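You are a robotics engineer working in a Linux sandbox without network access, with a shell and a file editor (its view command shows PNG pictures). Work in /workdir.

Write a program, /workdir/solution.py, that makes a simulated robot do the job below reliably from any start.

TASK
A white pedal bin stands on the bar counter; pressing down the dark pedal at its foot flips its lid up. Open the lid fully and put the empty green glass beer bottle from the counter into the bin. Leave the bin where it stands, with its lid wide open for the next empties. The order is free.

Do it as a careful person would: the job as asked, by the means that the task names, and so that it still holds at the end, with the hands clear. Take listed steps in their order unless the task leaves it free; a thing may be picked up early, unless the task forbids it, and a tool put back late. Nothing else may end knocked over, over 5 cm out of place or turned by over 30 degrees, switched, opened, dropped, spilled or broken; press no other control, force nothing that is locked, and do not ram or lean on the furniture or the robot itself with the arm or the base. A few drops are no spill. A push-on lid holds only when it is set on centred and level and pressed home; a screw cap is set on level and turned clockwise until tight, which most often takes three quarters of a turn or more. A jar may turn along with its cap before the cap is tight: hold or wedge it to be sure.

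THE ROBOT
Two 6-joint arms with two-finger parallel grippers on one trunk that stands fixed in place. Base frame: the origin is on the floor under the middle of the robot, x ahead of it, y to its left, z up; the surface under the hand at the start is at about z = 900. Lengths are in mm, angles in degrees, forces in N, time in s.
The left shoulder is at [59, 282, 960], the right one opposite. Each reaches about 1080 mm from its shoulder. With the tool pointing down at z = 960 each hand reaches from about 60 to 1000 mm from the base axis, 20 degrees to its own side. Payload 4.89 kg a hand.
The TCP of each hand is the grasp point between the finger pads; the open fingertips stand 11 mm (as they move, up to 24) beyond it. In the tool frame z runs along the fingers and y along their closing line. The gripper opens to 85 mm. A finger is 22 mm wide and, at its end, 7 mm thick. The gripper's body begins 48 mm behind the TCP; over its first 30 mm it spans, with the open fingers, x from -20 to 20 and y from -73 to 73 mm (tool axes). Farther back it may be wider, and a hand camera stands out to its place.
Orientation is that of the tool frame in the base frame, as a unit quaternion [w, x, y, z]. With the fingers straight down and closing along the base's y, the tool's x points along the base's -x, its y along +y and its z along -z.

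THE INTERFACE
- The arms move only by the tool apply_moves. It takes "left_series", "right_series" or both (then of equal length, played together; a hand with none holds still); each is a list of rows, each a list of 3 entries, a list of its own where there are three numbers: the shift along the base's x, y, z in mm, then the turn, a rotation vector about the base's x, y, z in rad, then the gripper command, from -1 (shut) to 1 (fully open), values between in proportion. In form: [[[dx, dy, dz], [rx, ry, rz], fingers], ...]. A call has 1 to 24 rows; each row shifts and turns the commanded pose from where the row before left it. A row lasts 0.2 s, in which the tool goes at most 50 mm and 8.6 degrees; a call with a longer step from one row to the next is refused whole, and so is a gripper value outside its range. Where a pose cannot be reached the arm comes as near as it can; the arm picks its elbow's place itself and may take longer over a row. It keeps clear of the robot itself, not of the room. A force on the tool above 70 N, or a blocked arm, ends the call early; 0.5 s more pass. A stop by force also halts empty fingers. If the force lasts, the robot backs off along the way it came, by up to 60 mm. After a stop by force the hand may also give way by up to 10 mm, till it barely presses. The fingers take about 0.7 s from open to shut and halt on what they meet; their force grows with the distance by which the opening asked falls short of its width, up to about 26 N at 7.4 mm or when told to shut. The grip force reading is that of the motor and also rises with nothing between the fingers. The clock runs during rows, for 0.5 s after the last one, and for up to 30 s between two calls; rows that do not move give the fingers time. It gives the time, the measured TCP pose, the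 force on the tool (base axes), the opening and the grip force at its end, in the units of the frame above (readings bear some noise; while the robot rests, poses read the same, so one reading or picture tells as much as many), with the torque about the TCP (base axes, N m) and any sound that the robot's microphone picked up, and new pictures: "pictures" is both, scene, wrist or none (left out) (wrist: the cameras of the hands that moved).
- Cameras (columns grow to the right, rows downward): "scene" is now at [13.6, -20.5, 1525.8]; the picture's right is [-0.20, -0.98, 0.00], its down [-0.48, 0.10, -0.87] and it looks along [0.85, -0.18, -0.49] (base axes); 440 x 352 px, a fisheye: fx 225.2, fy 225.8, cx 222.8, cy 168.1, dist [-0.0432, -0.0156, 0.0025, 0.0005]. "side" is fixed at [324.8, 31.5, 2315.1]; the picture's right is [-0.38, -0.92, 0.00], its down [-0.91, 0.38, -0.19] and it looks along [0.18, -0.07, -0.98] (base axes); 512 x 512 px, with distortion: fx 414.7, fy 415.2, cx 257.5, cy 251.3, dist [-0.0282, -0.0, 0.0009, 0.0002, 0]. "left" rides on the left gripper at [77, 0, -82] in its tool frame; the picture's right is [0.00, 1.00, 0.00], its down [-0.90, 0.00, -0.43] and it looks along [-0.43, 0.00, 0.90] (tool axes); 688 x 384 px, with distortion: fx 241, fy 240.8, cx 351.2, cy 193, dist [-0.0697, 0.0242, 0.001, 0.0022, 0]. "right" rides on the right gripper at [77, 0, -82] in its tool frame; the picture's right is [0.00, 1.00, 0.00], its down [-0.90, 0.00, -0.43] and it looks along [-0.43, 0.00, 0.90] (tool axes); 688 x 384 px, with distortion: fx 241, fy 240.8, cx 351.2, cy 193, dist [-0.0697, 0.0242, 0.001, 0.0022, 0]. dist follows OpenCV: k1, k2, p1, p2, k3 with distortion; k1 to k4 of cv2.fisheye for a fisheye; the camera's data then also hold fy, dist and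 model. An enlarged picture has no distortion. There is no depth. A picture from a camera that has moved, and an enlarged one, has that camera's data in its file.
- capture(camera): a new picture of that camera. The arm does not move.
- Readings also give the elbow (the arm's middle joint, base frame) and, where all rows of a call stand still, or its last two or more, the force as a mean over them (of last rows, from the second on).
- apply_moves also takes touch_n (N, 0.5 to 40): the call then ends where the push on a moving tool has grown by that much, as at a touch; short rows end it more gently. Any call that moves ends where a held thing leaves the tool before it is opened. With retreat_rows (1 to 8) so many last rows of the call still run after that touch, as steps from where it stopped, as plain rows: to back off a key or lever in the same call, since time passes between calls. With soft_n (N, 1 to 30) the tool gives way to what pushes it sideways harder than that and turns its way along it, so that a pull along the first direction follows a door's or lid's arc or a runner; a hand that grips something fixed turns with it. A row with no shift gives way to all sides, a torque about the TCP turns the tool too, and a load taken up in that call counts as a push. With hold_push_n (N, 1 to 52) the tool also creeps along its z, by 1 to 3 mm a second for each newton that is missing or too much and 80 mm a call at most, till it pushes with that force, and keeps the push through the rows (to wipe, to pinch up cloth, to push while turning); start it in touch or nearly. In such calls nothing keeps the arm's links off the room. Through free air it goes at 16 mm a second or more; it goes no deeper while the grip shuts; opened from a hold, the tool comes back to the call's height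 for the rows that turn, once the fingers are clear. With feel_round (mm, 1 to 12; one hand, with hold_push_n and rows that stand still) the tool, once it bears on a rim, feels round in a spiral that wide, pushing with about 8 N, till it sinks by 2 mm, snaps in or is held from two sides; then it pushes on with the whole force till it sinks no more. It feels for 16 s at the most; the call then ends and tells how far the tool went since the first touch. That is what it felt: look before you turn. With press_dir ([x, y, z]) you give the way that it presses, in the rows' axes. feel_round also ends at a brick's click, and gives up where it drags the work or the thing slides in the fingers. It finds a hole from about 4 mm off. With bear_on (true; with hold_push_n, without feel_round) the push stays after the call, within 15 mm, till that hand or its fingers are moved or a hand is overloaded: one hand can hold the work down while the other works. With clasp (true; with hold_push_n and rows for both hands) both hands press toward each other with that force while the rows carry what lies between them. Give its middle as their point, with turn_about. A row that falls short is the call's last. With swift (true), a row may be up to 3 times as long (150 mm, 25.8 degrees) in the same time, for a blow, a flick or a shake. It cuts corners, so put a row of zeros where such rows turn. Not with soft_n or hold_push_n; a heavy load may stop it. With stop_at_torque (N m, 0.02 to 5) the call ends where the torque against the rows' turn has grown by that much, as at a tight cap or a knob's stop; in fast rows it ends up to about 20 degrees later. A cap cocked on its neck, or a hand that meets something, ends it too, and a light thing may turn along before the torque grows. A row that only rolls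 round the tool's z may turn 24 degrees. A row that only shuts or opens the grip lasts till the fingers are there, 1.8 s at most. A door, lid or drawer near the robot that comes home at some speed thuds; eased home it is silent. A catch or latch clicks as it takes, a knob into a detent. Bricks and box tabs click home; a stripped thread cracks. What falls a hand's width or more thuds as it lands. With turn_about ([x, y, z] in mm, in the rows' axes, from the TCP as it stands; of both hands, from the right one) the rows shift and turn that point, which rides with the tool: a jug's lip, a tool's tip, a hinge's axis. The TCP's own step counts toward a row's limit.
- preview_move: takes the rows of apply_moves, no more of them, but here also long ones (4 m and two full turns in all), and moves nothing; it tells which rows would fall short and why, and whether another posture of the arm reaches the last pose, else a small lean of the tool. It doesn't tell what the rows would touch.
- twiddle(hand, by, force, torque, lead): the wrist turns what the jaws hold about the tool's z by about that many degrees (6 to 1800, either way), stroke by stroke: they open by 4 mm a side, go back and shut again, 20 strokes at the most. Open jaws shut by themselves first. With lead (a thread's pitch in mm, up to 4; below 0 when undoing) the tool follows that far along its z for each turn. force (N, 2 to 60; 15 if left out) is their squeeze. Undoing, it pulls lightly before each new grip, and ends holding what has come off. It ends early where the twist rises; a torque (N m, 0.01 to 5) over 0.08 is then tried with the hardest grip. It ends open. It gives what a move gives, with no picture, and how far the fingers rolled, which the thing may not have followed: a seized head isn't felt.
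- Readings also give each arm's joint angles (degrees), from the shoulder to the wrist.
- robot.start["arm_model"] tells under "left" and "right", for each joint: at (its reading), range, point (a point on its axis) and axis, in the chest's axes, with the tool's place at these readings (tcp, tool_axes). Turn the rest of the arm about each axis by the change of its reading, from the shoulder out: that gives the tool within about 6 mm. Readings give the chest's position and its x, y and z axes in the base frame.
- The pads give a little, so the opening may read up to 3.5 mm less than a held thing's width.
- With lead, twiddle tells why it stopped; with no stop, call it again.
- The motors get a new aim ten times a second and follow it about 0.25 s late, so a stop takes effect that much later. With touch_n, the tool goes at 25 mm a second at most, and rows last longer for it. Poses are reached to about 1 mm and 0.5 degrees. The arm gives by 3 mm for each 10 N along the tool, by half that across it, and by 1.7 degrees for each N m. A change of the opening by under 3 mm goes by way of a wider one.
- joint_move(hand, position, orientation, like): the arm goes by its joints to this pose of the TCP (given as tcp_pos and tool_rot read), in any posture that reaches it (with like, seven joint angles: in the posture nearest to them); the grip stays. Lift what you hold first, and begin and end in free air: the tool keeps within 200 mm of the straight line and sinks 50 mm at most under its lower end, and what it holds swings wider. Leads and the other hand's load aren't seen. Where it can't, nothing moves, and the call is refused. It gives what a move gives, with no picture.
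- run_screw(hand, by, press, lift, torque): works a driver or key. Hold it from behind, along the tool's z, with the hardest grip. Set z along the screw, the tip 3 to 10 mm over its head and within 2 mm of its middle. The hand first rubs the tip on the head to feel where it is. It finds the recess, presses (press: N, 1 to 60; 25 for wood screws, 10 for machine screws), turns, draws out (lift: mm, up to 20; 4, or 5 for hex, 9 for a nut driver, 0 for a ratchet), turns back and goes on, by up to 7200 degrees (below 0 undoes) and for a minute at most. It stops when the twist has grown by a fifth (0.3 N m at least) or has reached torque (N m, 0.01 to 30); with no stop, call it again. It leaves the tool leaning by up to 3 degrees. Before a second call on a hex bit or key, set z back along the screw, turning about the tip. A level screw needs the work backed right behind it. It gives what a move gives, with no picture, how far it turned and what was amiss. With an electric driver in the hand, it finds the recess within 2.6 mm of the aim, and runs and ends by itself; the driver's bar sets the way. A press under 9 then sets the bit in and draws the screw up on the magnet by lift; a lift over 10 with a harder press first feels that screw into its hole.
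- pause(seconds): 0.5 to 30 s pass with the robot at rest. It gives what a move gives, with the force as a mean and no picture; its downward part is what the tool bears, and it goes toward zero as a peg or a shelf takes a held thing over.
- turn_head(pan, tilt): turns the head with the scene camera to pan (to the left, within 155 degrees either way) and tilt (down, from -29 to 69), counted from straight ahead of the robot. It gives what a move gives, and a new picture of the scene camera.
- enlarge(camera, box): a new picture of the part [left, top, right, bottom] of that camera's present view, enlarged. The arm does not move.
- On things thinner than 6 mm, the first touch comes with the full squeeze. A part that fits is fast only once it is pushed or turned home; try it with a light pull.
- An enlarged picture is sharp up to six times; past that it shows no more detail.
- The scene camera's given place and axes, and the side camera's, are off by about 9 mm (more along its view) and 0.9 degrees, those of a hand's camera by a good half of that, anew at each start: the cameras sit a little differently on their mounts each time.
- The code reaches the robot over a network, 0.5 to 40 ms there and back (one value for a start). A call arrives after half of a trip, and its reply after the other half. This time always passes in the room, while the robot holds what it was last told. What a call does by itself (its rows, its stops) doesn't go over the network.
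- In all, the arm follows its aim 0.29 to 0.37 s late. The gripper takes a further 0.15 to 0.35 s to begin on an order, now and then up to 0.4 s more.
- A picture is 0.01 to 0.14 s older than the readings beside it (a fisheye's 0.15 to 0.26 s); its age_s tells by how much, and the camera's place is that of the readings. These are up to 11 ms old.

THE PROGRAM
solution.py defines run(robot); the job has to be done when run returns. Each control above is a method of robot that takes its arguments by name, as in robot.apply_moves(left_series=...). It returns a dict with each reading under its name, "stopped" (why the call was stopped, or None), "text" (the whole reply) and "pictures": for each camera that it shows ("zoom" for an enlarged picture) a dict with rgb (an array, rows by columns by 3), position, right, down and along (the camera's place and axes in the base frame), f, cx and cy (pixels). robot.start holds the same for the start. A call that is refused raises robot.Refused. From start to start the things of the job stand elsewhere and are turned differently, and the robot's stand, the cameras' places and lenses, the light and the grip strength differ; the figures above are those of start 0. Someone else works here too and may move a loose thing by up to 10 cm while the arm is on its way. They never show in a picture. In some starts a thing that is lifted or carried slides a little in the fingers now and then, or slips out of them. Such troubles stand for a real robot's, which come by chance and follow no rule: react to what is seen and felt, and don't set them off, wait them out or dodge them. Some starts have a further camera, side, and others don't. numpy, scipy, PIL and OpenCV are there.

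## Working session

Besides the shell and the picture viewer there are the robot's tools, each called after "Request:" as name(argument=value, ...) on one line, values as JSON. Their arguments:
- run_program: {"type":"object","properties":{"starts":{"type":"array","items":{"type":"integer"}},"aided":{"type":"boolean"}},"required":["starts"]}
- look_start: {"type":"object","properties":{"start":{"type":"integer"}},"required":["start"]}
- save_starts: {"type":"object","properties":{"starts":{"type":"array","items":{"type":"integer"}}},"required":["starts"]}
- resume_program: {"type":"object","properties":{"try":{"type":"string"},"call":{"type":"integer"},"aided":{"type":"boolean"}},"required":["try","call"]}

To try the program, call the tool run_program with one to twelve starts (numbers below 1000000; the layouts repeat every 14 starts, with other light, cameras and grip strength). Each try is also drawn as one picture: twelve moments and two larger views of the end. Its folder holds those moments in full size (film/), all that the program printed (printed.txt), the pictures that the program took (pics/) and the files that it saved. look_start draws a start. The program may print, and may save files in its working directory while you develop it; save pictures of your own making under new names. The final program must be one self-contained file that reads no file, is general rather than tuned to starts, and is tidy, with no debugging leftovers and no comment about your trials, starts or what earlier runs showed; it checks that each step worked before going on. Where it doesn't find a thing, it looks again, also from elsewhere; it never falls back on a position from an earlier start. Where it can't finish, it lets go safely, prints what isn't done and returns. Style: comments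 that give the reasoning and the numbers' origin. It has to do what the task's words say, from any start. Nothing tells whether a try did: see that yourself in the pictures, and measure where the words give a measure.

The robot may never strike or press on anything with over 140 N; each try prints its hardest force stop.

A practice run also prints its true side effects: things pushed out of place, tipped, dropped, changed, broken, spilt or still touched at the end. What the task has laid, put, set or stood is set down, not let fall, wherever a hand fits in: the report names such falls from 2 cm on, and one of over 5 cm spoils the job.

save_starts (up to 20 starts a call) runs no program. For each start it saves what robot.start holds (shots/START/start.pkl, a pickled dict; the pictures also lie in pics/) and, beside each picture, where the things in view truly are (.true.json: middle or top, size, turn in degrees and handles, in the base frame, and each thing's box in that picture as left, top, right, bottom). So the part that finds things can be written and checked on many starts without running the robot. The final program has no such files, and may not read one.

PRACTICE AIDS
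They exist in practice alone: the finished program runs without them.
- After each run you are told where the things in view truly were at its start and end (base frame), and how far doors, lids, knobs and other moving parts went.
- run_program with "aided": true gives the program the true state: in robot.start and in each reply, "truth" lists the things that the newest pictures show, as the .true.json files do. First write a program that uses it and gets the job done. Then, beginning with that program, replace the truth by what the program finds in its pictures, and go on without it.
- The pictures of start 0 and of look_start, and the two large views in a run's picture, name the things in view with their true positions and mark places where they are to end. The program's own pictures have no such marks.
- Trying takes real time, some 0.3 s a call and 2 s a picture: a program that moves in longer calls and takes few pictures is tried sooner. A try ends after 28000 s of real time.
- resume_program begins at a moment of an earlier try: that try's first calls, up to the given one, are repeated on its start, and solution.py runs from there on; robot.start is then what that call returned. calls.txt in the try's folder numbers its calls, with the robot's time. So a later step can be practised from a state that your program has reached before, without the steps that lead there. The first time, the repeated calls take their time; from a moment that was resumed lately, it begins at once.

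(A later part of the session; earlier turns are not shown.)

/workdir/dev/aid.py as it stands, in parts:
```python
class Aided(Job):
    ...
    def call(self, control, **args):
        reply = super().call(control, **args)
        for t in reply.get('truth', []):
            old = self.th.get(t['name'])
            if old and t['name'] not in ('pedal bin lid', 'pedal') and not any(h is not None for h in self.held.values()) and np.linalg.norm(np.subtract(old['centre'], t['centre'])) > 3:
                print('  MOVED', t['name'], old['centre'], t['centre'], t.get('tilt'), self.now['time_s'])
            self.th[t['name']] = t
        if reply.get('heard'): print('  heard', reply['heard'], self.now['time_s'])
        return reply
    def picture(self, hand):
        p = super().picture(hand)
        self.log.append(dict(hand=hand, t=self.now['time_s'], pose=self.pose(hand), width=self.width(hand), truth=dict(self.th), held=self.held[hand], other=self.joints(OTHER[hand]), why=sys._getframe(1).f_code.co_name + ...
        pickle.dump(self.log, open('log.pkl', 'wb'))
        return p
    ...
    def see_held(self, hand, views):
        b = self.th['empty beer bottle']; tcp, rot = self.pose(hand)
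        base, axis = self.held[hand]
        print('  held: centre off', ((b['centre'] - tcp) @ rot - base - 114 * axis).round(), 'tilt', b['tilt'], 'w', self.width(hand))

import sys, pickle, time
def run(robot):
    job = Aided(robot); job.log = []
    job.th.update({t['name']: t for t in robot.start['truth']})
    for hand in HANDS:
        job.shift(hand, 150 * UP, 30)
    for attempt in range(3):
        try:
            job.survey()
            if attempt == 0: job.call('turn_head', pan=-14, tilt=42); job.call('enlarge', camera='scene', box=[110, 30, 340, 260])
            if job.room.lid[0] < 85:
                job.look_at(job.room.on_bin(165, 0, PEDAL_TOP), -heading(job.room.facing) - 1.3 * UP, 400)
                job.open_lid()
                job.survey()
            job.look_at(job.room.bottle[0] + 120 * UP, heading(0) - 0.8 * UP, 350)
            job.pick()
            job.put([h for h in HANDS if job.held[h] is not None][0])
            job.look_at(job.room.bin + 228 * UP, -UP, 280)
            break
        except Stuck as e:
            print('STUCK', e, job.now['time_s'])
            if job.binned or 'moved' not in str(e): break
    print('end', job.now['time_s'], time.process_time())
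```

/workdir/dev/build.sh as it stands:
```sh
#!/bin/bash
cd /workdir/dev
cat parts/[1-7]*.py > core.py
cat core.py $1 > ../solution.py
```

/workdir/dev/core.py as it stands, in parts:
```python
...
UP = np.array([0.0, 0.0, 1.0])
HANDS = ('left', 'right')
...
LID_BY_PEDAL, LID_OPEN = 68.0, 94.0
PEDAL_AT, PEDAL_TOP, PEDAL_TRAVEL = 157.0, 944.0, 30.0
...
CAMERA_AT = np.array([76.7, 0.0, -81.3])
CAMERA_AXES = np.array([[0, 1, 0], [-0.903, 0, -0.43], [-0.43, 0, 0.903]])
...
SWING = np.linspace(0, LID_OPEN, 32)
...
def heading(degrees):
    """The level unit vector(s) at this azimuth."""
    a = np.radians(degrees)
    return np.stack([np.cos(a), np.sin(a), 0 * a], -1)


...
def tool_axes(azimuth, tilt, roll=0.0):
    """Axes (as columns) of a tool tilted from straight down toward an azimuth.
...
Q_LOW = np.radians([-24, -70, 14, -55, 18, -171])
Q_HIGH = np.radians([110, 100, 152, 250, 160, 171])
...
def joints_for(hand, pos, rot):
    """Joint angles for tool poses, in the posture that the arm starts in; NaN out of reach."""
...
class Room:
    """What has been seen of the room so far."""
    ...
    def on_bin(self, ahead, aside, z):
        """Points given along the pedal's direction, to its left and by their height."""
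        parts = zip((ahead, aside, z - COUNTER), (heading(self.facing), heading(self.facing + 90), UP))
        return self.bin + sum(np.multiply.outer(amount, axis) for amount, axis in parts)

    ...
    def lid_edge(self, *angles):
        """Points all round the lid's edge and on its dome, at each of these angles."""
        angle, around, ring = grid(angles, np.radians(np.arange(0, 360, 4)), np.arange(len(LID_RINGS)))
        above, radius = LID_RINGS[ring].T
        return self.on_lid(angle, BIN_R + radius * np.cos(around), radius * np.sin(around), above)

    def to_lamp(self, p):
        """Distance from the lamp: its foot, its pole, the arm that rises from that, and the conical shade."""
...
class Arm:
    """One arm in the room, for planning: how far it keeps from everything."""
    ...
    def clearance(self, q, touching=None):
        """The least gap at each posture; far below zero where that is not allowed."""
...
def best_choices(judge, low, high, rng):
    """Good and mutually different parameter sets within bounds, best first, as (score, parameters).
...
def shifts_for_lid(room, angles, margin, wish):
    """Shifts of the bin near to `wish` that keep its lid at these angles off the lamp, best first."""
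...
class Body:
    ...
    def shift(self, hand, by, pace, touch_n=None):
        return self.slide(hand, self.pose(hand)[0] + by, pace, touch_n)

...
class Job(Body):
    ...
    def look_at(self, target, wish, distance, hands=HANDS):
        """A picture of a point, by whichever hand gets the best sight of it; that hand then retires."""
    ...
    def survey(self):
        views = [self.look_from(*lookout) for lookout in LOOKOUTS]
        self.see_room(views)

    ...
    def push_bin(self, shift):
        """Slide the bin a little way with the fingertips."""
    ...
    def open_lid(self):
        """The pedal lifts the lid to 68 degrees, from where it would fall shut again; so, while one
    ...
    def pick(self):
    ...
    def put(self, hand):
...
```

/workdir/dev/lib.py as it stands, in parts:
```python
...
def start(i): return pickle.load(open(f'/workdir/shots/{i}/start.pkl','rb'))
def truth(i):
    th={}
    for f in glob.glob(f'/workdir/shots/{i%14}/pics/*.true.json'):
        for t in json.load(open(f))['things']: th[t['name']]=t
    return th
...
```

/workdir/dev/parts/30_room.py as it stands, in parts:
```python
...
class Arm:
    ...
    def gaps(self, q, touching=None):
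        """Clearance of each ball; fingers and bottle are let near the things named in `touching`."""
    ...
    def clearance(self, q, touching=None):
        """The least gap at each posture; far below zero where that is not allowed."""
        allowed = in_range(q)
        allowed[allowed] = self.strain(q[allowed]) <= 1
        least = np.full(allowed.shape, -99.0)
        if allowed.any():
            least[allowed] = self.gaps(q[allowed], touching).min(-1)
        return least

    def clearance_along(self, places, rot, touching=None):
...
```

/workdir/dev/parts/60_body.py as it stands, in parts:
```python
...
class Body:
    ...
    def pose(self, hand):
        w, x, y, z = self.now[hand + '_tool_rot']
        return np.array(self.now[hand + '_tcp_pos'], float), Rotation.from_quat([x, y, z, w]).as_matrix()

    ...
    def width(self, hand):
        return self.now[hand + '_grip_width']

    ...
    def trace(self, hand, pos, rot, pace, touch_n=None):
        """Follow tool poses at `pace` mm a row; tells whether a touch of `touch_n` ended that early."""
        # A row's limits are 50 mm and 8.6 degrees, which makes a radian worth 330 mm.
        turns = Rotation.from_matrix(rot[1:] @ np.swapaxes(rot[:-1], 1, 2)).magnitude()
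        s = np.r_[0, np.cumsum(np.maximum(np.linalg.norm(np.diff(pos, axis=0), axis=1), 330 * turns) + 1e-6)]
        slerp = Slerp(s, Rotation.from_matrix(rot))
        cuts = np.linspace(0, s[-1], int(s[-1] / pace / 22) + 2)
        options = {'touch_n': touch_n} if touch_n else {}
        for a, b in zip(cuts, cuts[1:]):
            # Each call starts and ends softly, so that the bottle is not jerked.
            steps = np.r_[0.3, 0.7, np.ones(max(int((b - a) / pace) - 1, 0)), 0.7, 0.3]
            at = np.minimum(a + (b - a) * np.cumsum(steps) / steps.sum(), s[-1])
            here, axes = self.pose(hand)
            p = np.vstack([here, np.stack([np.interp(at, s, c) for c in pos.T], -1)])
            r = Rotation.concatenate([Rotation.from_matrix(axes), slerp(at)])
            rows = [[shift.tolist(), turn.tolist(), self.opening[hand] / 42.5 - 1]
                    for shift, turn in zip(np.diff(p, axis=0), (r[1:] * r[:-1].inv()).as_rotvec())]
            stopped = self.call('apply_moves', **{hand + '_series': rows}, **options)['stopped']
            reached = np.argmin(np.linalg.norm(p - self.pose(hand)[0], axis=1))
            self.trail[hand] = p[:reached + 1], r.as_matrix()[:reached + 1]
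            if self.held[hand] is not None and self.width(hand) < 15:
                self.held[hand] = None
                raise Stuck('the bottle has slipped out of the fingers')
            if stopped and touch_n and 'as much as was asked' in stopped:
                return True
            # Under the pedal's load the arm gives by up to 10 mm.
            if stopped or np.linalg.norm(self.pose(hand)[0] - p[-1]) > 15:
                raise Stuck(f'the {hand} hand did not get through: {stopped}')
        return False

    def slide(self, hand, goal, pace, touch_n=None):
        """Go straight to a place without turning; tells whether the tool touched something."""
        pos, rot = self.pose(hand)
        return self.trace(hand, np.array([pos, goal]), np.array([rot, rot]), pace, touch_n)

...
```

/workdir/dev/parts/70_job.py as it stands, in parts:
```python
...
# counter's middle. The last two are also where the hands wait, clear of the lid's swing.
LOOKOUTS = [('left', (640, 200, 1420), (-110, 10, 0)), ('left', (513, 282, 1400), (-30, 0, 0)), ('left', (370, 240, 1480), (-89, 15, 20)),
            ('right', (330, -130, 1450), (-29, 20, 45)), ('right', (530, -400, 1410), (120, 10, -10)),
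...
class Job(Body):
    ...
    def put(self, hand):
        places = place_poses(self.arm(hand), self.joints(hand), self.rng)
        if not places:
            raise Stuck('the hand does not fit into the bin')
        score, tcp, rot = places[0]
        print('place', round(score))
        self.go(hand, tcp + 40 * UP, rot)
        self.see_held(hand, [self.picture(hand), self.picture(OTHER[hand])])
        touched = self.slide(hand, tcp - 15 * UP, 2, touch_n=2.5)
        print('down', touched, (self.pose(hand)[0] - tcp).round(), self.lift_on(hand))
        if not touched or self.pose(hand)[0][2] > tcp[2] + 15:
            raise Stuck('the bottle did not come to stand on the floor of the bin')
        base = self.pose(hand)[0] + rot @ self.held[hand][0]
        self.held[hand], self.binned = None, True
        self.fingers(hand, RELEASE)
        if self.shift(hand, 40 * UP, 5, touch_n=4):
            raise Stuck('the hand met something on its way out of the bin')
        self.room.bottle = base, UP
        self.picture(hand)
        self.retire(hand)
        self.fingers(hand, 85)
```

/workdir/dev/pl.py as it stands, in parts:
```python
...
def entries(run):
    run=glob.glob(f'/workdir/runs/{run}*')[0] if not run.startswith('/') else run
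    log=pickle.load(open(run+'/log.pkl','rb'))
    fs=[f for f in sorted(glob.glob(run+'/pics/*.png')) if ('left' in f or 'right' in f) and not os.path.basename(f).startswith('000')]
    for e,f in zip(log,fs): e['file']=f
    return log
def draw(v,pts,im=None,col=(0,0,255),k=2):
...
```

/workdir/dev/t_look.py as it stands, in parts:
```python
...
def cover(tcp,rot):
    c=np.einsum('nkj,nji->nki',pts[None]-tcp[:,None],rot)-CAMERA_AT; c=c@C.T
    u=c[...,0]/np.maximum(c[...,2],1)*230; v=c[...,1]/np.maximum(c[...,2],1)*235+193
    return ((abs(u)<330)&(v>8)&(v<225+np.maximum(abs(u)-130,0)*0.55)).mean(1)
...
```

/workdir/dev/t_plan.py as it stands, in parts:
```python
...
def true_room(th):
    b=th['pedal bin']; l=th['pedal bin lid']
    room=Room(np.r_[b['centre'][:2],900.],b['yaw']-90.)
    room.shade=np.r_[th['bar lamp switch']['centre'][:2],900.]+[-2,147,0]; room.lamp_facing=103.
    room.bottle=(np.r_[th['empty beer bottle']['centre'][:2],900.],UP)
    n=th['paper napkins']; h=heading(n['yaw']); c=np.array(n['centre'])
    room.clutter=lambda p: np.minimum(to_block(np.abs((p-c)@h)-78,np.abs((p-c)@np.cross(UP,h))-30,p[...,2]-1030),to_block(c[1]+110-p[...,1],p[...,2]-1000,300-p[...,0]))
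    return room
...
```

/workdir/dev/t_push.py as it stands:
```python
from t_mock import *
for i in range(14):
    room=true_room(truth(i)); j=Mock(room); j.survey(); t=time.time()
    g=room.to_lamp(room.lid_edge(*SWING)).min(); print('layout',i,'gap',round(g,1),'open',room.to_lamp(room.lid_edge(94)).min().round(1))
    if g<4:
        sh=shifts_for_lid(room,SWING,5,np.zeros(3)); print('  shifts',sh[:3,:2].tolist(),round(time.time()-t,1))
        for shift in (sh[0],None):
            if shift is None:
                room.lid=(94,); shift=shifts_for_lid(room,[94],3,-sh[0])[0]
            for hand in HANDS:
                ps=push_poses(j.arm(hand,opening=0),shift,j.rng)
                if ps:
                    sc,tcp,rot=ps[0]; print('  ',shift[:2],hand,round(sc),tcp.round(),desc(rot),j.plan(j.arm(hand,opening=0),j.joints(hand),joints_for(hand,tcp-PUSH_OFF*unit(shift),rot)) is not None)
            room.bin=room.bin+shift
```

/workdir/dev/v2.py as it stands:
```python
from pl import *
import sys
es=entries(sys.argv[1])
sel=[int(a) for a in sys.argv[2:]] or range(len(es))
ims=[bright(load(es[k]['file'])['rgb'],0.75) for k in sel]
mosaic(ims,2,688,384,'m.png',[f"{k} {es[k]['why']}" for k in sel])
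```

```bash
cd /workdir/dev; cat > t_look2.py <<'E'
from core import *
from t_plan import true_room, truth, desc
np.set_printoptions(suppress=True)
rooms=[true_room(truth(i)) for i in range(14)]
pts=[]
for i,r in enumerate(rooms):
    n=truth(i)['paper napkins']; c=np.r_[n['centre'][:2],900.]; h=heading(n['yaw'])
    pts+=[r.bin+128*heading(a)+z*UP for a in (0,90,180,270) for z in (20,360)]+[r.bottle[0]+z*UP for z in (0,228)]+[c+s*110*h+z*UP for s in (-1,1) for z in (0,130,130)]
pts=np.array(pts,float)
def cover(tcp,rot):
    c=np.einsum('nkj,nji->nki',pts[None]-tcp[:,None],rot)-CAMERA_AT; c=c@CAMERA_AXES.T
    u=c[...,0]/np.maximum(c[...,2],1)*230; v=c[...,1]/np.maximum(c[...,2],1)*235+193
    return ((abs(u)<330)&(v>8)&(v<225+np.maximum(abs(u)-130,0)*0.55)).mean(1)
rng=np.random.default_rng(0)
far=(np.array([[0,0,3000.]]),np.array([1.]))
for hand,eye,wait in (('left',(330,280,1450),1),('left',(560,350,1450),0),('left',(800,280,1450),0)):
    def judge(x,y,z,az,t,ro):
        tcp=np.c_[x,y,z]; rot=tool_axes(az,t,ro); q=joints_for(hand,tcp,rot)
        c=Arm(hand,Room(),far,85).clearance(q)
        for i in (0,1,3,11,12): c=np.minimum(c,Arm(hand,replace(rooms[i],lid=(0,35,68,94),clutter=None),far,85).clearance(q)-(50 if wait else 0))
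        lim=np.nan_to_num(np.degrees(np.minimum(q-Q_LOW,Q_HIGH-q)).min(1))
        return np.minimum(c,45)+100*cover(tcp,rot)-0.1*np.linalg.norm(tcp+rot@CAMERA_AT-eye,axis=1)+3*np.minimum(lim,5)-0.03*abs(ro)
    f=best_choices(judge,(eye[0]-150,eye[1]-200,1300,-180,0,-180),(eye[0]+200,eye[1]+200,1500,180,70,180),rng)
    for s,c in f[:4]:
        rot=tool_axes(*c[3:]); print(hand,round(s),c.round(),'cover',cover(c[None,:3],rot[None]).round(2),'eye',(c[:3]+rot@CAMERA_AT).round(),np.degrees(joints_for(hand,c[:3],rot)).round())
E
python t_look2.py
```

```text
left 146 [ 437.  316. 1405.  -75.   20. -102.] cover [0.95] eye [ 361.  309. 1487.] [-19.  -9.  58.  48.  71.   8.]
left 145 [ 484.  233. 1479.  -67.   47.  -45.] cover [0.94] eye [ 396.  300. 1496.] [-19.  -9.  58.  53.  44. -38.]
left 144 [ 410.  312. 1457.  -72.   14. -101.] cover [0.96] eye [ 337.  294. 1540.] [-16.  -5.  43.  39.  76.  14.]
left 142 [ 444.  266. 1485.  -63.   30.  -82.] cover [0.95] eye [ 354.  277. 1550.] [-17.  -6.  46.  46.  60.   3.]
left 150 [ 543.  252. 1416.  -64.   47.   81.] cover [0.96] eye [ 582.  345. 1464.] [ -18.   -8.   70.   69.   44. -161.]
left 150 [ 505.  269. 1391.  -67.   22.   82.] cover [0.95] eye [ 559.  335. 1462.] [ -10.   -4.   59.   60.   69. -158.]
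left 149 [ 532.  274. 1439.  -79.   23.   68.] cover [0.97] eye [ 591.  344. 1503.] [ -11.    9.   36.   44.   67. -159.]
left 148 [ 538.  249. 1471.  -68.   42.   82.] cover [0.98] eye [ 585.  335. 1524.] [ -16.   -0.   49.   54.   49. -163.]
left 144 [ 667.  198. 1401.  -81.   43.   76.] cover [0.93] eye [ 729.  279. 1448.] [  -8.   19.   38.   58.   47. -164.]
left 140 [ 673.  214. 1475.  -71.   53.   78.] cover [0.93] eye [ 720.  309. 1512.] [ -12.   17.   35.   61.   38. -157.]
left 138 [ 659.  299. 1415.  -67.   34.  114.] cover [0.93] eye [ 716.  343. 1500.] [-15.  16.  37.  58.  56. 165.]
left 137 [ 683.  267. 1390.  -78.   60.   61.] cover [0.91] eye [ 731.  367. 1399.] [ -19.   15.   51.   54.   31. -165.]
```

```bash
cd /workdir/dev; python - <<'E'
s=open('parts/70_job.py').read()
s=s.replace("""[('left', (640, 200, 1420), (-110, 10, 0)), ('left', (513, 282, 1400), (-30, 0, 0)), ('left', (370, 240, 1480), (-89, 15, 20)),""","""[('left', (665, 200, 1405), (-80, 42, 70)), ('left', (520, 270, 1400), (-70, 22, 70)), ('left', (410, 310, 1455), (-72, 14, -100)),""")
open('parts/70_job.py','w').write(s)
E
./build.sh aid.py; python t_push.py
```

```text
layout 0 gap -3.3 open 8.6
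  shifts [[2.0, 10.0], [4.0, 10.0], [6.0, 10.0]] 1.0
   [ 2. 10.] left 8 [ 682. -219. 1097.] az22 t66 True
   [ 2. 10.] right 22 [ 685. -224.  979.] az36 t68 True
   [ -2. -10.] left 22 [764.  73. 983.] az-114 t57 True
   [ -2. -10.] right 7 [ 740.   71. 1069.] az-46 t70 True
layout 1 gap -14.4 open -0.8
  shifts [[22.0, 4.0], [22.0, 6.0], [22.0, 8.0]] 1.0
   [22.  4.] left 22 [ 652. -188.  979.] az2 t69 True
   [22.  4.] right 22 [ 656. -183.  985.] az-14 t51 True
layout 2 gap 33.3 open 198.4
layout 3 gap -12.1 open 32.8
  shifts [[-6.0, 22.0], [-8.0, 22.0], [0.0, 24.0]] 0.9
   [-6. 22.] right 22 [ 608. -227.  981.] az66 t64 True
   [  6. -22.] left 22 [538.  82. 987.] az-73 t46 True
   [  6. -22.] right 21 [ 532.   83. 1007.] az-58 t62 True
layout 4 gap 30.6 open 193.4
layout 5 gap -15.6 open 76.1
  shifts [[26.0, 28.0], [28.0, 28.0], [18.0, 30.0]] 0.7
   [26. 28.] left 20 [ 598. -189. 1029.] az40 t51 True
   [26. 28.] right 22 [ 611. -198.  982.] az85 t60 True
   [-26. -28.] left 22 [822.  59. 984.] az-111 t53 True
layout 6 gap 18.9 open 166.9
layout 7 gap 7.3 open 85.7
layout 8 gap -1.0 open 152.3
  shifts [[6.0, 10.0], [2.0, 12.0], [4.0, 12.0]] 0.5
   [ 6. 10.] left 19 [ 690. -205. 1056.] az30 t47 True
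   [ 6. 10.] right 22 [ 684. -201.  980.] az11 t65 True
   [ -6. -10.] left 22 [851.  54. 985.] az-107 t52 True
layout 9 gap 13.9 open 154.6
layout 10 gap 15.3 open 157.8
layout 11 gap -14.0 open -14.0
  shifts [[-14.0, 16.0], [-16.0, 14.0], [-20.0, 8.0]] 1.0
    route right len 688 clear 21 strain 0.00 0.3s
   [-14.  16.] right 13 [ 630. -223. 1101.] az88 t51 True
   [-2. -6.] left 22 [571.  52. 985.] az-86 t52 True
layout 12 gap 11.1 open 145.7
layout 13 gap 16.8 open 161.9
```

```bash
cd /workdir/dev; python - <<'E'
s=open('aid.py').read()
s=s[:s.index("import sys, pickle, time")]+'''import sys, pickle, time
def run(robot):
    job = Aided(robot); job.log = []; room = job.room
    job.th.update({t['name']: t for t in robot.start['truth']})
    for hand in HANDS:
        job.shift(hand, 150 * UP, 30)
    for attempt in range(8):
        try:
            job.survey()
            print('survey', job.now['time_s'], room.bin[:2], room.facing, room.lid, job.bin_moved.round())
            if room.lid[0] < 85:
                if room.to_lamp(room.lid_edge(*SWING)).min() < 2:
                    job.push_bin(shifts_for_lid(room, SWING, 5, np.zeros(3))[0])
                    continue
                job.look_at(room.on_bin(165, 0, PEDAL_TOP), -heading(room.facing) - 1.3 * UP, 400)
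                job.open_lid()
            elif not job.binned:
                job.look_at(room.bottle[0] + 120 * UP, heading(0) - 0.8 * UP, 350)
                job.pick()
                job.put([h for h in HANDS if job.held[h] is not None][0])
                job.look_at(room.bin + 228 * UP, -UP, 280)
            else:
                back = shifts_for_lid(room, [LID_OPEN], 3, -job.bin_moved)[0]
                if np.linalg.norm(back) < 7: break
                job.push_bin(back)
        except Stuck as e:
            print('STUCK', e, job.now['time_s'])
            if job.binned or 'moved' not in str(e): break
    print('end', job.now['time_s'], time.process_time())
'''
open('aid.py','w').write(s)
E
./build.sh aid.py
```

```text
(no output)
```

Request:
run_program(starts=[5,0,3], aided=true)

```text
start 5: the program ran to its end; ended at 425 s after 172 calls; force stops 0; side effects: none; picture: runs/018_start5/film.png
truly, at the start (base frame, mm): pedal bin lid middle [702.0, -82.0, 1263.0], turned to -0.0 degrees (shut 0.0, open 94.0); empty beer bottle middle [424.0, -122.0, 1014.0], turned 151.0 degrees; pedal bin middle [701.0, -82.0, 1072.0], turned 93.0 degrees; paper cup middle [571.0, 402.0, 933.0], turned -90.0 degrees; order pad middle [441.0, 277.0, 904.0], turned -110.0 degrees; marker pen middle [578.0, 216.0, 909.0], turned 5.0 degrees; cream bowl middle [668.0, 326.0, 928.0], turned -90.0 degrees; paper napkins middle [696.0, 155.0, 966.0], turned -70.0 degrees; yellow token tin lid middle [466.0, 529.0, 969.0], turned to -0.0 degrees (shut 0.0, open 95.0); olive money case lid middle [627.0, 521.0, 979.0], turned to -0.0 degrees (shut 0.0, open 95.0); sticky notes middle [533.0, 114.0, 905.0], turned -80.0 degrees; bar lamp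 switch middle [690.0, -371.0, 919.0], turned to 10.0 degrees (shut -10.0, open 10.0); napkin holder middle [696.0, 155.0, 947.0], turned -70.0 degrees; yellow token tin middle [467.0, 529.0, 930.0], turned -86.0 degrees; olive money case middle [628.0, 521.0, 935.0], turned -86.0 degrees
truly, at the end (base frame, mm): pedal bin lid middle [553.0, -84.0, 1374.0], turned to 94.0 degrees (shut 0.0, open 94.0); empty beer bottle middle [674.0, -134.0, 1038.0], turned 139.0 degrees; pedal bin middle [701.0, -81.0, 1072.0], turned 91.0 degrees
truly, parts that move: pedal bin lid turns from 0 (shut) to 94 (open) degrees: -0 at the start, -0 to 94 on the way, 94 at the end; yellow token tin lid turns from 0 (shut) to 95 (open) degrees: -0 at the start, -0 to -0 on the way, -0 at the end; olive money case lid turns from 0 (shut) to 95 (open) degrees: -0 at the start, -0 to -0 on the way, -0 at the end; bar lamp switch turns from -10 (shut) to 10 (open) degrees: 10 at the start, 10 to 10 on the way, 10 at the end; pedal turns from 0 (shut) to 6 (open) degrees: -0 at the start, -0 to 6.5 on the way, -0 at the end
survey 36.1 [701. -82.] 3.0 (-0.0,) [0. 0. 0.]
push [26. 28.  0.] right 22 [ 596. -188.  984.] [ 0.68  0.45 -0.58]
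  MOVED pedal bin [701.0, -82.0, 1072.0] [725.0, -54.0, 1072.0] 0 60.0
   touch 3.0 False [-4.2, -8.2, 3.5]
survey 107.5 [725. -54.] 2.0 (-0.0,) [26. 26.  0.]
look left 30
opening 17
  heard click 140.9
pedal [ -0.  -0. -31.] [-2.2, 0.6, 17.0]
lid True 92
survey 235.0 [725. -54.] 2.0 (94.0,) [26. 26.  0.]
look left 38
pick left 19 -40.0 -108.0
weight -2.04 26.6 23.2
  held: centre off [-1.  1. -2.] tilt 1 w 26.6
place 20
  held: centre off [-4.  3.  4.] tilt 3 w 26.0
down True [-0.  1.  7.] -0.1
  MOVED empty beer bottle [702.0, -110.0, 1039.0] [698.0, -109.0, 1038.0] 0 287.9
look right 37
survey 354.8 [725. -54.] 2.0 (94.0,) [26. 26.  0.]
push [-26.1 -26.4   0. ] left 22 [824.  56. 985.] [-0.3  -0.72 -0.63]
  MOVED empty beer bottle [698.0, -109.0, 1038.0] [674.0, -134.0, 1038.0] 0 375.0
  MOVED pedal bin [725.0, -54.0, 1072.0] [701.0, -81.0, 1072.0] 0 375.0
   touch 0.8 False [5.1, 7.6, 0.7]
survey 425.2 [701. -81.] 1.0 (94.0,) [-1.  1.  0.]
end 425.2 23.148511584

start 0: the program crashed; ended at 316 s after 128 calls; force stops 0; side effects: none; picture: runs/018_start0/film.png
truly, at the start (base frame, mm): pedal bin lid middle [729.0, -83.0, 1263.0], turned to -0.0 degrees (shut 0.0, open 94.0); empty beer bottle middle [267.0, 10.0, 1014.0], turned -16.0 degrees; pedal bin middle [728.0, -83.0, 1072.0], turned 96.0 degrees; paper cup middle [543.0, 402.0, 933.0], turned -90.0 degrees; paper napkins middle [659.0, 150.0, 966.0], turned -70.0 degrees; marker pen middle [550.0, 216.0, 909.0], turned 5.0 degrees; cream bowl middle [640.0, 326.0, 928.0], turned -90.0 degrees; order pad middle [413.0, 277.0, 904.0], turned -110.0 degrees; bar lamp switch middle [640.0, -371.0, 919.0], turned to 10.0 degrees (shut -10.0, open 10.0); olive money case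 lid middle [599.0, 521.0, 979.0], turned to -0.0 degrees (shut 0.0, open 95.0); sticky notes middle [505.0, 114.0, 905.0], turned -80.0 degrees; yellow token tin lid middle [438.0, 529.0, 969.0], turned to -0.0 degrees (shut 0.0, open 95.0); napkin holder middle [659.0, 150.0, 947.0], turned -70.0 degrees; olive money case middle [600.0, 521.0, 935.0], turned -86.0 degrees; yellow token tin middle [439.0, 529.0, 930.0], turned -86.0 degrees
truly, at the end (base frame, mm): pedal bin lid middle [583.0, -90.0, 1374.0], turned to 94.0 degrees (shut 0.0, open 94.0); empty beer bottle middle [685.0, -44.0, 1038.0], turned -68.0 degrees; pedal bin middle [730.0, -75.0, 1072.0], turned 96.0 degrees; pedal middle [879.0, -60.0, 939.0], turned to -0.0 degrees (shut 0.0, open 6.0); paper napkins middle [659.0, 150.0, 966.0], turned -70.0 degrees; napkin holder middle [659.0, 150.0, 947.0], turned -70.0 degrees; sticky notes middle [505.0, 114.0, 905.0], turned -80.0 degrees; bar lamp switch middle [640.0, -371.0, 919.0], turned to 10.0 degrees (shut -10.0, open 10.0); marker pen middle [550.0, 216.0, 909.0], turned 5.0 degrees
truly, parts that move: pedal bin lid turns from 0 (shut) to 94 (open) degrees: -0 at the start, -0 to 94 on the way, 94 at the end; bar lamp switch turns from -10 (shut) to 10 (open) degrees: 10 at the start, 10 to 10 on the way, 10 at the end; olive money case lid turns from 0 (shut) to 95 (open) degrees: -0 at the start, -0 to -0 on the way, -0 at the end; yellow token tin lid turns from 0 (shut) to 95 (open) degrees: -0 at the start, -0 to -0 on the way, -0 at the end; pedal turns from 0 (shut) to 6 (open) degrees: -0 at the start, -0 to 6.5 on the way, -0 at the end
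survey 35.4 [728. -83.] 6.0 (-0.0,) [0. 0. 0.]
push [ 2. 10.  0.] right 22 [ 715. -230.  975.] [-0.54  0.81 -0.23]
  MOVED pedal bin [728.0, -83.0, 1072.0] [730.0, -75.0, 1072.0] 0 59.2
   touch 2.5 False [-1.9, -9.5, 3.1]
survey 108.7 [730. -75.] 6.0 (-0.0,) [2. 8. 0.]
look left 30
opening 16
  heard click 141.9
pedal [  1.  -0. -31.] [-3.9, 1.3, 15.8]
lid True 91
survey 247.0 [730. -75.] 6.0 (94.0,) [2. 8. 0.]
look right 32
pick right 23 -30.0 -162.0
weight -2.23 27.2 25.9
  held: centre off [-1. -1.  0.] tilt 0 w 27.2
place 26
  held: centre off [ 2. -2. 13.] tilt 7 w 25.8
down True [-0. -0. 12.] -1.84
  MOVED empty beer bottle [696.0, -52.0, 1040.0] [685.0, -44.0, 1038.0] 0 311.6
Traceback (most recent call last):
  File "solution.py", line 1045, in run
    job.put([h for h in HANDS if job.held[h] is not None][0])
    ~~~~~~~^^^^^^^^^^^^^^^^^^^^^^^^^^^^^^^^^^^^^^^^^^^^^^^^^^
  File "solution.py", line 985, in put
    self.retire(hand)
    ~~~~~~~~~~~^^^^^^
  File "solution.py", line 812, in retire
    return self.look_from(*[lookout for lookout in LOOKOUTS if lookout[0] == hand][-1])
           ~~~~~~~~~~~~~~^^^^^^^^^^^^^^^^^^^^^^^^^^^^^^^^^^^^^^^^^^^^^^^^^^^^^^^^^^^^^^
  File "solution.py", line 807, in look_from
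    self.go(hand, np.array(pos, float), tool_axes(*angles))
    ~~~~~~~^^^^^^^^^^^^^^^^^^^^^^^^^^^^^^^^^^^^^^^^^^^^^^^^
  File "solution.py", line 784, in go
    if len(way[0]) > 1 and self.trace(hand, *way, pace, touch_n):
                           ~~~~~~~~~~^^^^^^^^^^^^^^^^^^^^^^^^^^^
  File "solution.py", line 748, in trace
    stopped = self.call('apply_moves', **{hand + '_series': rows}, **options)['stopped']
              ~~~~~~~~~^^^^^^^^^^^^^^^^^^^^^^^^^^^^^^^^^^^^^^^^^^^^^^^^^^^^^^
  File "solution.py", line 992, in call
    reply = super().call(control, **args)
  File "solution.py", line 699, in call
    reply = getattr(self.robot, control)(**args)
Refused: row 1 steps farther than a row can; nothing moved

start 3: the program ran to its end; ended at 405 s after 172 calls; force stops 0; side effects: none; picture: runs/018_start3/film.png
truly, at the start (base frame, mm): pedal bin lid middle [582.0, -82.0, 1263.0], turned to -0.0 degrees (shut 0.0, open 94.0); empty beer bottle middle [388.0, 43.0, 1014.0], turned -100.0 degrees; pedal bin middle [583.0, -82.0, 1072.0], turned -97.0 degrees; paper cup middle [557.0, 402.0, 933.0], turned -90.0 degrees; marker pen middle [564.0, 216.0, 909.0], turned 5.0 degrees; paper napkins middle [673.0, 150.0, 966.0], turned -70.0 degrees; order pad middle [427.0, 277.0, 904.0], turned -110.0 degrees; cream bowl middle [654.0, 326.0, 928.0], turned -90.0 degrees; bar lamp switch middle [640.0, -371.0, 919.0], turned to 10.0 degrees (shut -10.0, open 10.0); olive money case lid middle [613.0, 521.0, 979.0], turned to -0.0 degrees (shut 0.0, open 95.0); yellow token tin lid middle [452.0, 529.0, 969.0], turned to -0.0 degrees (shut 0.0, open 95.0); sticky notes middle [519.0, 114.0, 905.0], turned -80.0 degrees; pedal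 middle [434.0, -65.0, 939.0], turned to -0.0 degrees (shut 0.0, open 6.0); napkin holder middle [673.0, 150.0, 947.0], turned -70.0 degrees; yellow token tin middle [453.0, 529.0, 930.0], turned -86.0 degrees; olive money case middle [614.0, 521.0, 935.0], turned -86.0 degrees
truly, at the end (base frame, mm): pedal bin lid middle [731.0, -95.0, 1374.0], turned to 94.0 degrees (shut 0.0, open 94.0); empty beer bottle middle [576.0, -65.0, 1038.0], turned -7.0 degrees; pedal bin middle [583.0, -81.0, 1072.0], turned -95.0 degrees
truly, parts that move: pedal bin lid turns from 0 (shut) to 94 (open) degrees: -0 at the start, -0 to 94 on the way, 94 at the end; bar lamp switch turns from -10 (shut) to 10 (open) degrees: 10 at the start, 10 to 10 on the way, 10 at the end; olive money case lid turns from 0 (shut) to 95 (open) degrees: -0 at the start, -0 to -0 on the way, -0 at the end; yellow token tin lid turns from 0 (shut) to 95 (open) degrees: -0 at the start, -0 to -0 on the way, -0 at the end; pedal turns from 0 (shut) to 6 (open) degrees: -0 at the start, -0 to 6.5 on the way, -0 at the end
survey 34.6 [583. -82.] -187.0 (-0.0,) [0. 0. 0.]
push [-6. 22.  0.] right 22 [ 608. -227.  981.] [ 0.36  0.82 -0.44]
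  MOVED pedal bin [583.0, -82.0, 1072.0] [578.0, -62.0, 1072.0] 0 57.3
   touch 1.0 False [1.5, -10.0, 2.7]
survey 105.7 [578. -62.] -186.0 (-0.0,) [-6. 20.  0.]
look left 38
opening 23
  heard click 139.6
pedal [ -1.  -0. -32.] [-0.8, -3.0, 14.8]
lid True 94
survey 235.0 [578. -62.] -186.0 (94.0,) [-6. 20.  0.]
look right 35
pick right 25 -0.0 0.0
weight -2.22 27.1 28.9
  held: centre off [ 0.  1. -0.] tilt 0 w 27.1
place 27
  held: centre off [-0.  2.  0.] tilt 1 w 26.5
down True [-1.  0.  1.] -2.22
  MOVED empty beer bottle [575.0, -46.0, 1039.0] [572.0, -46.0, 1038.0] 0 289.0
look left 40
survey 342.9 [578. -62.] -186.0 (94.0,) [-6. 20.  0.]
push [  5.8 -20.3   0. ] left 22 [541.  80. 987.] [ 0.07 -0.72 -0.7 ]
  MOVED empty beer bottle [572.0, -46.0, 1038.0] [576.0, -65.0, 1038.0] 0 361.2
  MOVED pedal bin [578.0, -62.0, 1072.0] [583.0, -81.0, 1072.0] 0 361.2
   touch -0.2 False [-3.2, 10.1, 4.4]
survey 405.4 [583. -81.] -185.0 (94.0,) [-0.  0.  0.]
end 405.4 26.987893722
```

```bash
cd /workdir; tail -n 16 runs/018_start0/calls.txt | cut -c1-420; cd dev; python - <<'E'
from pl import *
es=entries('018_start0')
for k,e in enumerate(es): print(k,e['why'],e['hand'],e['t'],e['pose'][0].round(),np.degrees(joints_for(e['hand'],*e['pose'])).round()) if k>24 else 0
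E
python v2.py 018_start0 -7 -6 -5 -4 -3 -2 -1
```

```text
112 279.3 s pause
113 279.3 s capture
114 279.3 s capture
115 287.6 s apply_moves
116 292.2 s apply_moves
117 296.9 s apply_moves
118 301.0 s apply_moves
119 302.5 s apply_moves
120 302.5 s capture
121 302.5 s capture
122 306.4 s apply_moves
123 307.6 s apply_moves
124 309.1 s pause
125 311.6 s apply_moves
126 315.3 s apply_moves
127 315.4 s capture
25 look_from/survey right 244.3 [ 529. -400. 1410.] [ -18.   15.   28.   35.   83. -148.]
26 look_from/survey right 247.0 [ 324. -294. 1480.] [ -15.   -8.   38.   27.   78. -105.]
27 look_at/run right 251.4 [ 263.   13. 1275.] [47. -0. 70. 68. 89. 49.]
28 look_from/retire right 255.4 [ 324. -295. 1480.] [ -15.   -8.   38.   27.   77. -105.]
29 pick/run right 267.9 [ 308.   24. 1181.] [40. 15. 65. 52. 79. 19.]
30 pick/run left 267.9 [ 409.  310. 1455.] [-15.  -5.  44.  39.  76.  13.]
31 pick/run right 272.2 [ 268.    9. 1109.] [41.  9. 83. 64. 78. 20.]
32 pick/run left 272.2 [ 409.  310. 1455.] [-15.  -5.  44.  39.  76.  13.]
33 pick/run right 279.3 [ 267.    9. 1179.] [41. 10. 72. 54. 78. 20.]
34 pick/run left 279.3 [ 409.  310. 1455.] [-15.  -5.  44.  39.  76.  13.]
35 put/run right 302.5 [ 704.  -57. 1173.] [11. 49. 14. 46. 65. 53.]
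36 put/run left 302.5 [ 409.  309. 1455.] [-15.  -5.  44.  39.  76.  13.]
37 put/run right 315.3 [ 703.  -57. 1184.] [11. 53.  4. 39. 65. 52.]
```

View /workdir/dev/m.png

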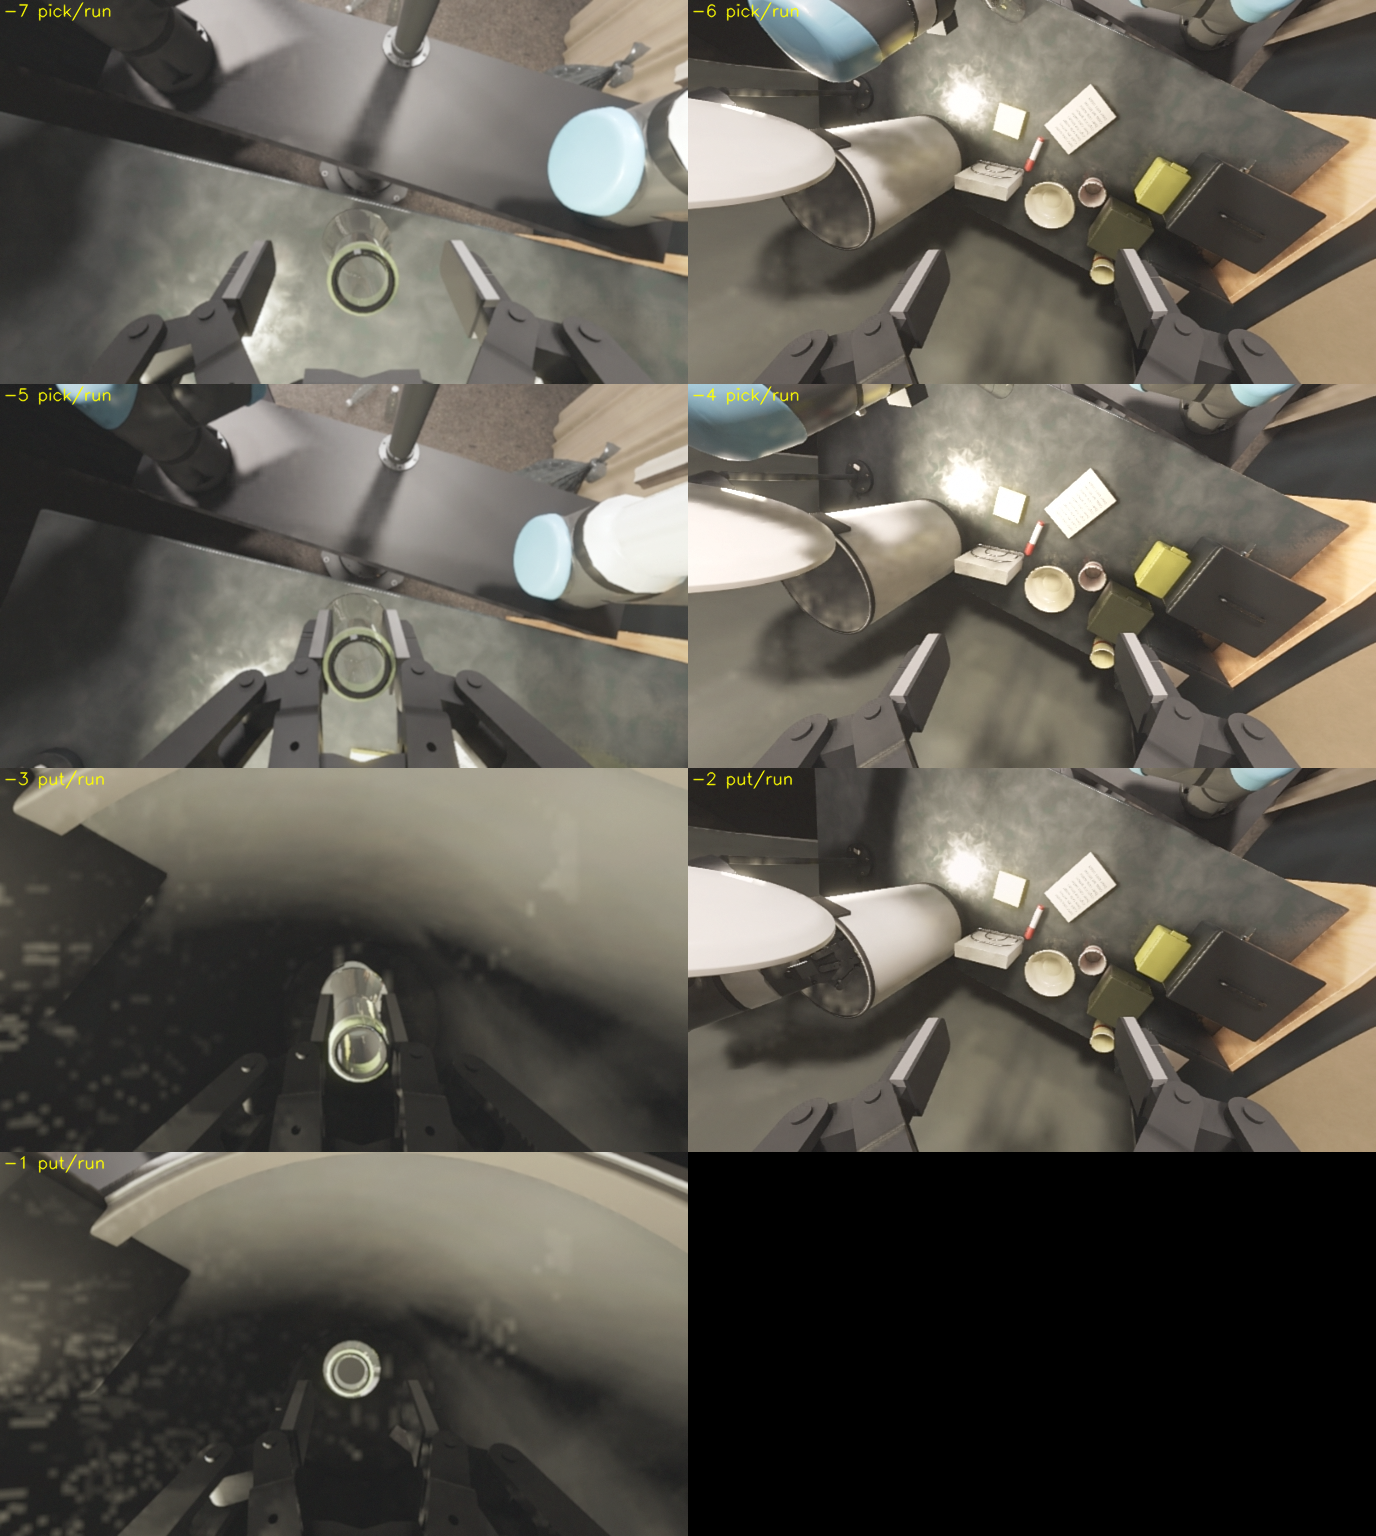

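```bash
cd /workdir/dev; python - <<'E'
s=open('parts/30_room.py').read()
s=s.replace("""            least[allowed] = self.gaps(q[allowed], touching).min(-1)
        return least""","""            least[allowed] = self.gaps(q[allowed], touching).min(-1)
        # A joint near the end of its range leaves as little play as a thing close by.
        return np.fmin(least, 14 + 2 * np.degrees(np.minimum(q - Q_LOW, Q_HIGH - q).min(-1)).clip(0))""")
open('parts/30_room.py','w').write(s)
s=open('parts/60_body.py').read()
s=s.replace("""        # A row's limits are 50 mm""","""        pos, rot = (np.concatenate([[now], way]) for now, way in zip(self.pose(hand), (pos, rot)))
        # A row's limits are 50 mm""")
s=s.replace("""        pos, rot = self.pose(hand)
        return self.trace(hand, np.array([pos, goal]), np.array([rot, rot]), pace, touch_n)""","""        return self.trace(hand, [goal], [self.pose(hand)[1]], pace, touch_n)""")
open('parts/60_body.py','w').write(s)
s=open('parts/70_job.py').read()
s=s.replace("if self.shift(hand, 40 * UP, 5, touch_n=4):","if self.slide(hand, tcp + 40 * UP, 5, touch_n=4):")
open('parts/70_job.py','w').write(s)
s=open('aid.py').read()
s=s.replace("""        reply = super().call(control, **args)
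""","""        holder = [h for h in HANDS if self.held[h] is not None and h + '_series' in args]
        if holder: args['pictures'] = 'wrist'
        reply = super().call(control, **args); self.n += 1
""").replace("    th = {}\n","    th = {}; n = 0\n").replace("self.log.append(dict(hand=hand,","self.log.append(dict(n=self.n, hand=hand,")
s=s.replace("""        if reply.get('heard')""","""        if holder: self.see_held(holder[0], [])
        if reply.get('heard')""")
s=s.replace("""print('  held: centre off', ((b['centre'] - tcp) @ rot - base - 114 * axis).round(), 'tilt', b['tilt'], 'w', self.width(hand))""","""up = rot[2]; side = np.cross([0, 1, 0], axis)
        print('  held', self.now['time_s'], (((b['centre'] - tcp) @ rot - base - 114 * axis) @ np.c_[side, [0, 1, 0], axis]).round().astype(int), 'tilt', b['tilt'], 'tool', round(np.degrees(np.arctan2(up @ side, up @ axis))), round(np.degrees(np.arcsin(up[1]))), 'w', self.width(hand))""")
open('aid.py','w').write(s)
s=open('pl.py').read()
s=s.replace("    for e,f in zip(log,fs): e['file']=f\n","    for e,f in zip(log,fs): e['file']=f'{run}/pics/{e[\"n\"]:03d}_{e[\"hand\"]}.png' if 'n' in e else f\n")
open('pl.py','w').write(s)
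E
./build.sh aid.py; python t_mock.py 1 11 8 0 2>&1 | tail -40
```

```text
layout 1
opening 23
  open left az-103 t27 [227.  35.] az-41 t72
    route left len 952 clear 14 strain 0.64 1.9s
pick left 6 -40.0 168.0
  place 6 az-46 t40
    route left len 944 clear 14 strain 0.65 1.3s
    route left len 1120 clear 14 strain 0.00 0.5s
  11s
layout 11
opening 23
  open left az-69 t29 [196.  31.] az-59 t63
    route right len 1584 clear 23 strain 0.89 3.5s
pick right 17 -30.0 30.0
    route right len 976 clear 14 strain 0.00 0.7s
  place 17 az-87 t30
    route right len 1536 clear 24 strain 0.92 3.4s
  18s
layout 8
opening 21
  open left az-67 t34 [203.  -0.] az-2 t81
    route left len 968 clear 14 strain 0.66 1.7s
pick left 25 -30.0 54.0
  place 27 az22 t30
    route left len 608 clear 14 strain 0.67 1.1s
  14s
layout 0
opening 16
  open left az-95 t47 [169. -99.] az89 t68
    route right len 1368 clear 14 strain 0.56 2.5s
pick right 25 -30.0 -162.0
  place 25 az130 t30
    route right len 1312 clear 14 strain 0.62 2.0s
    route right len 888 clear 17 strain 0.00 0.8s
  16s
```

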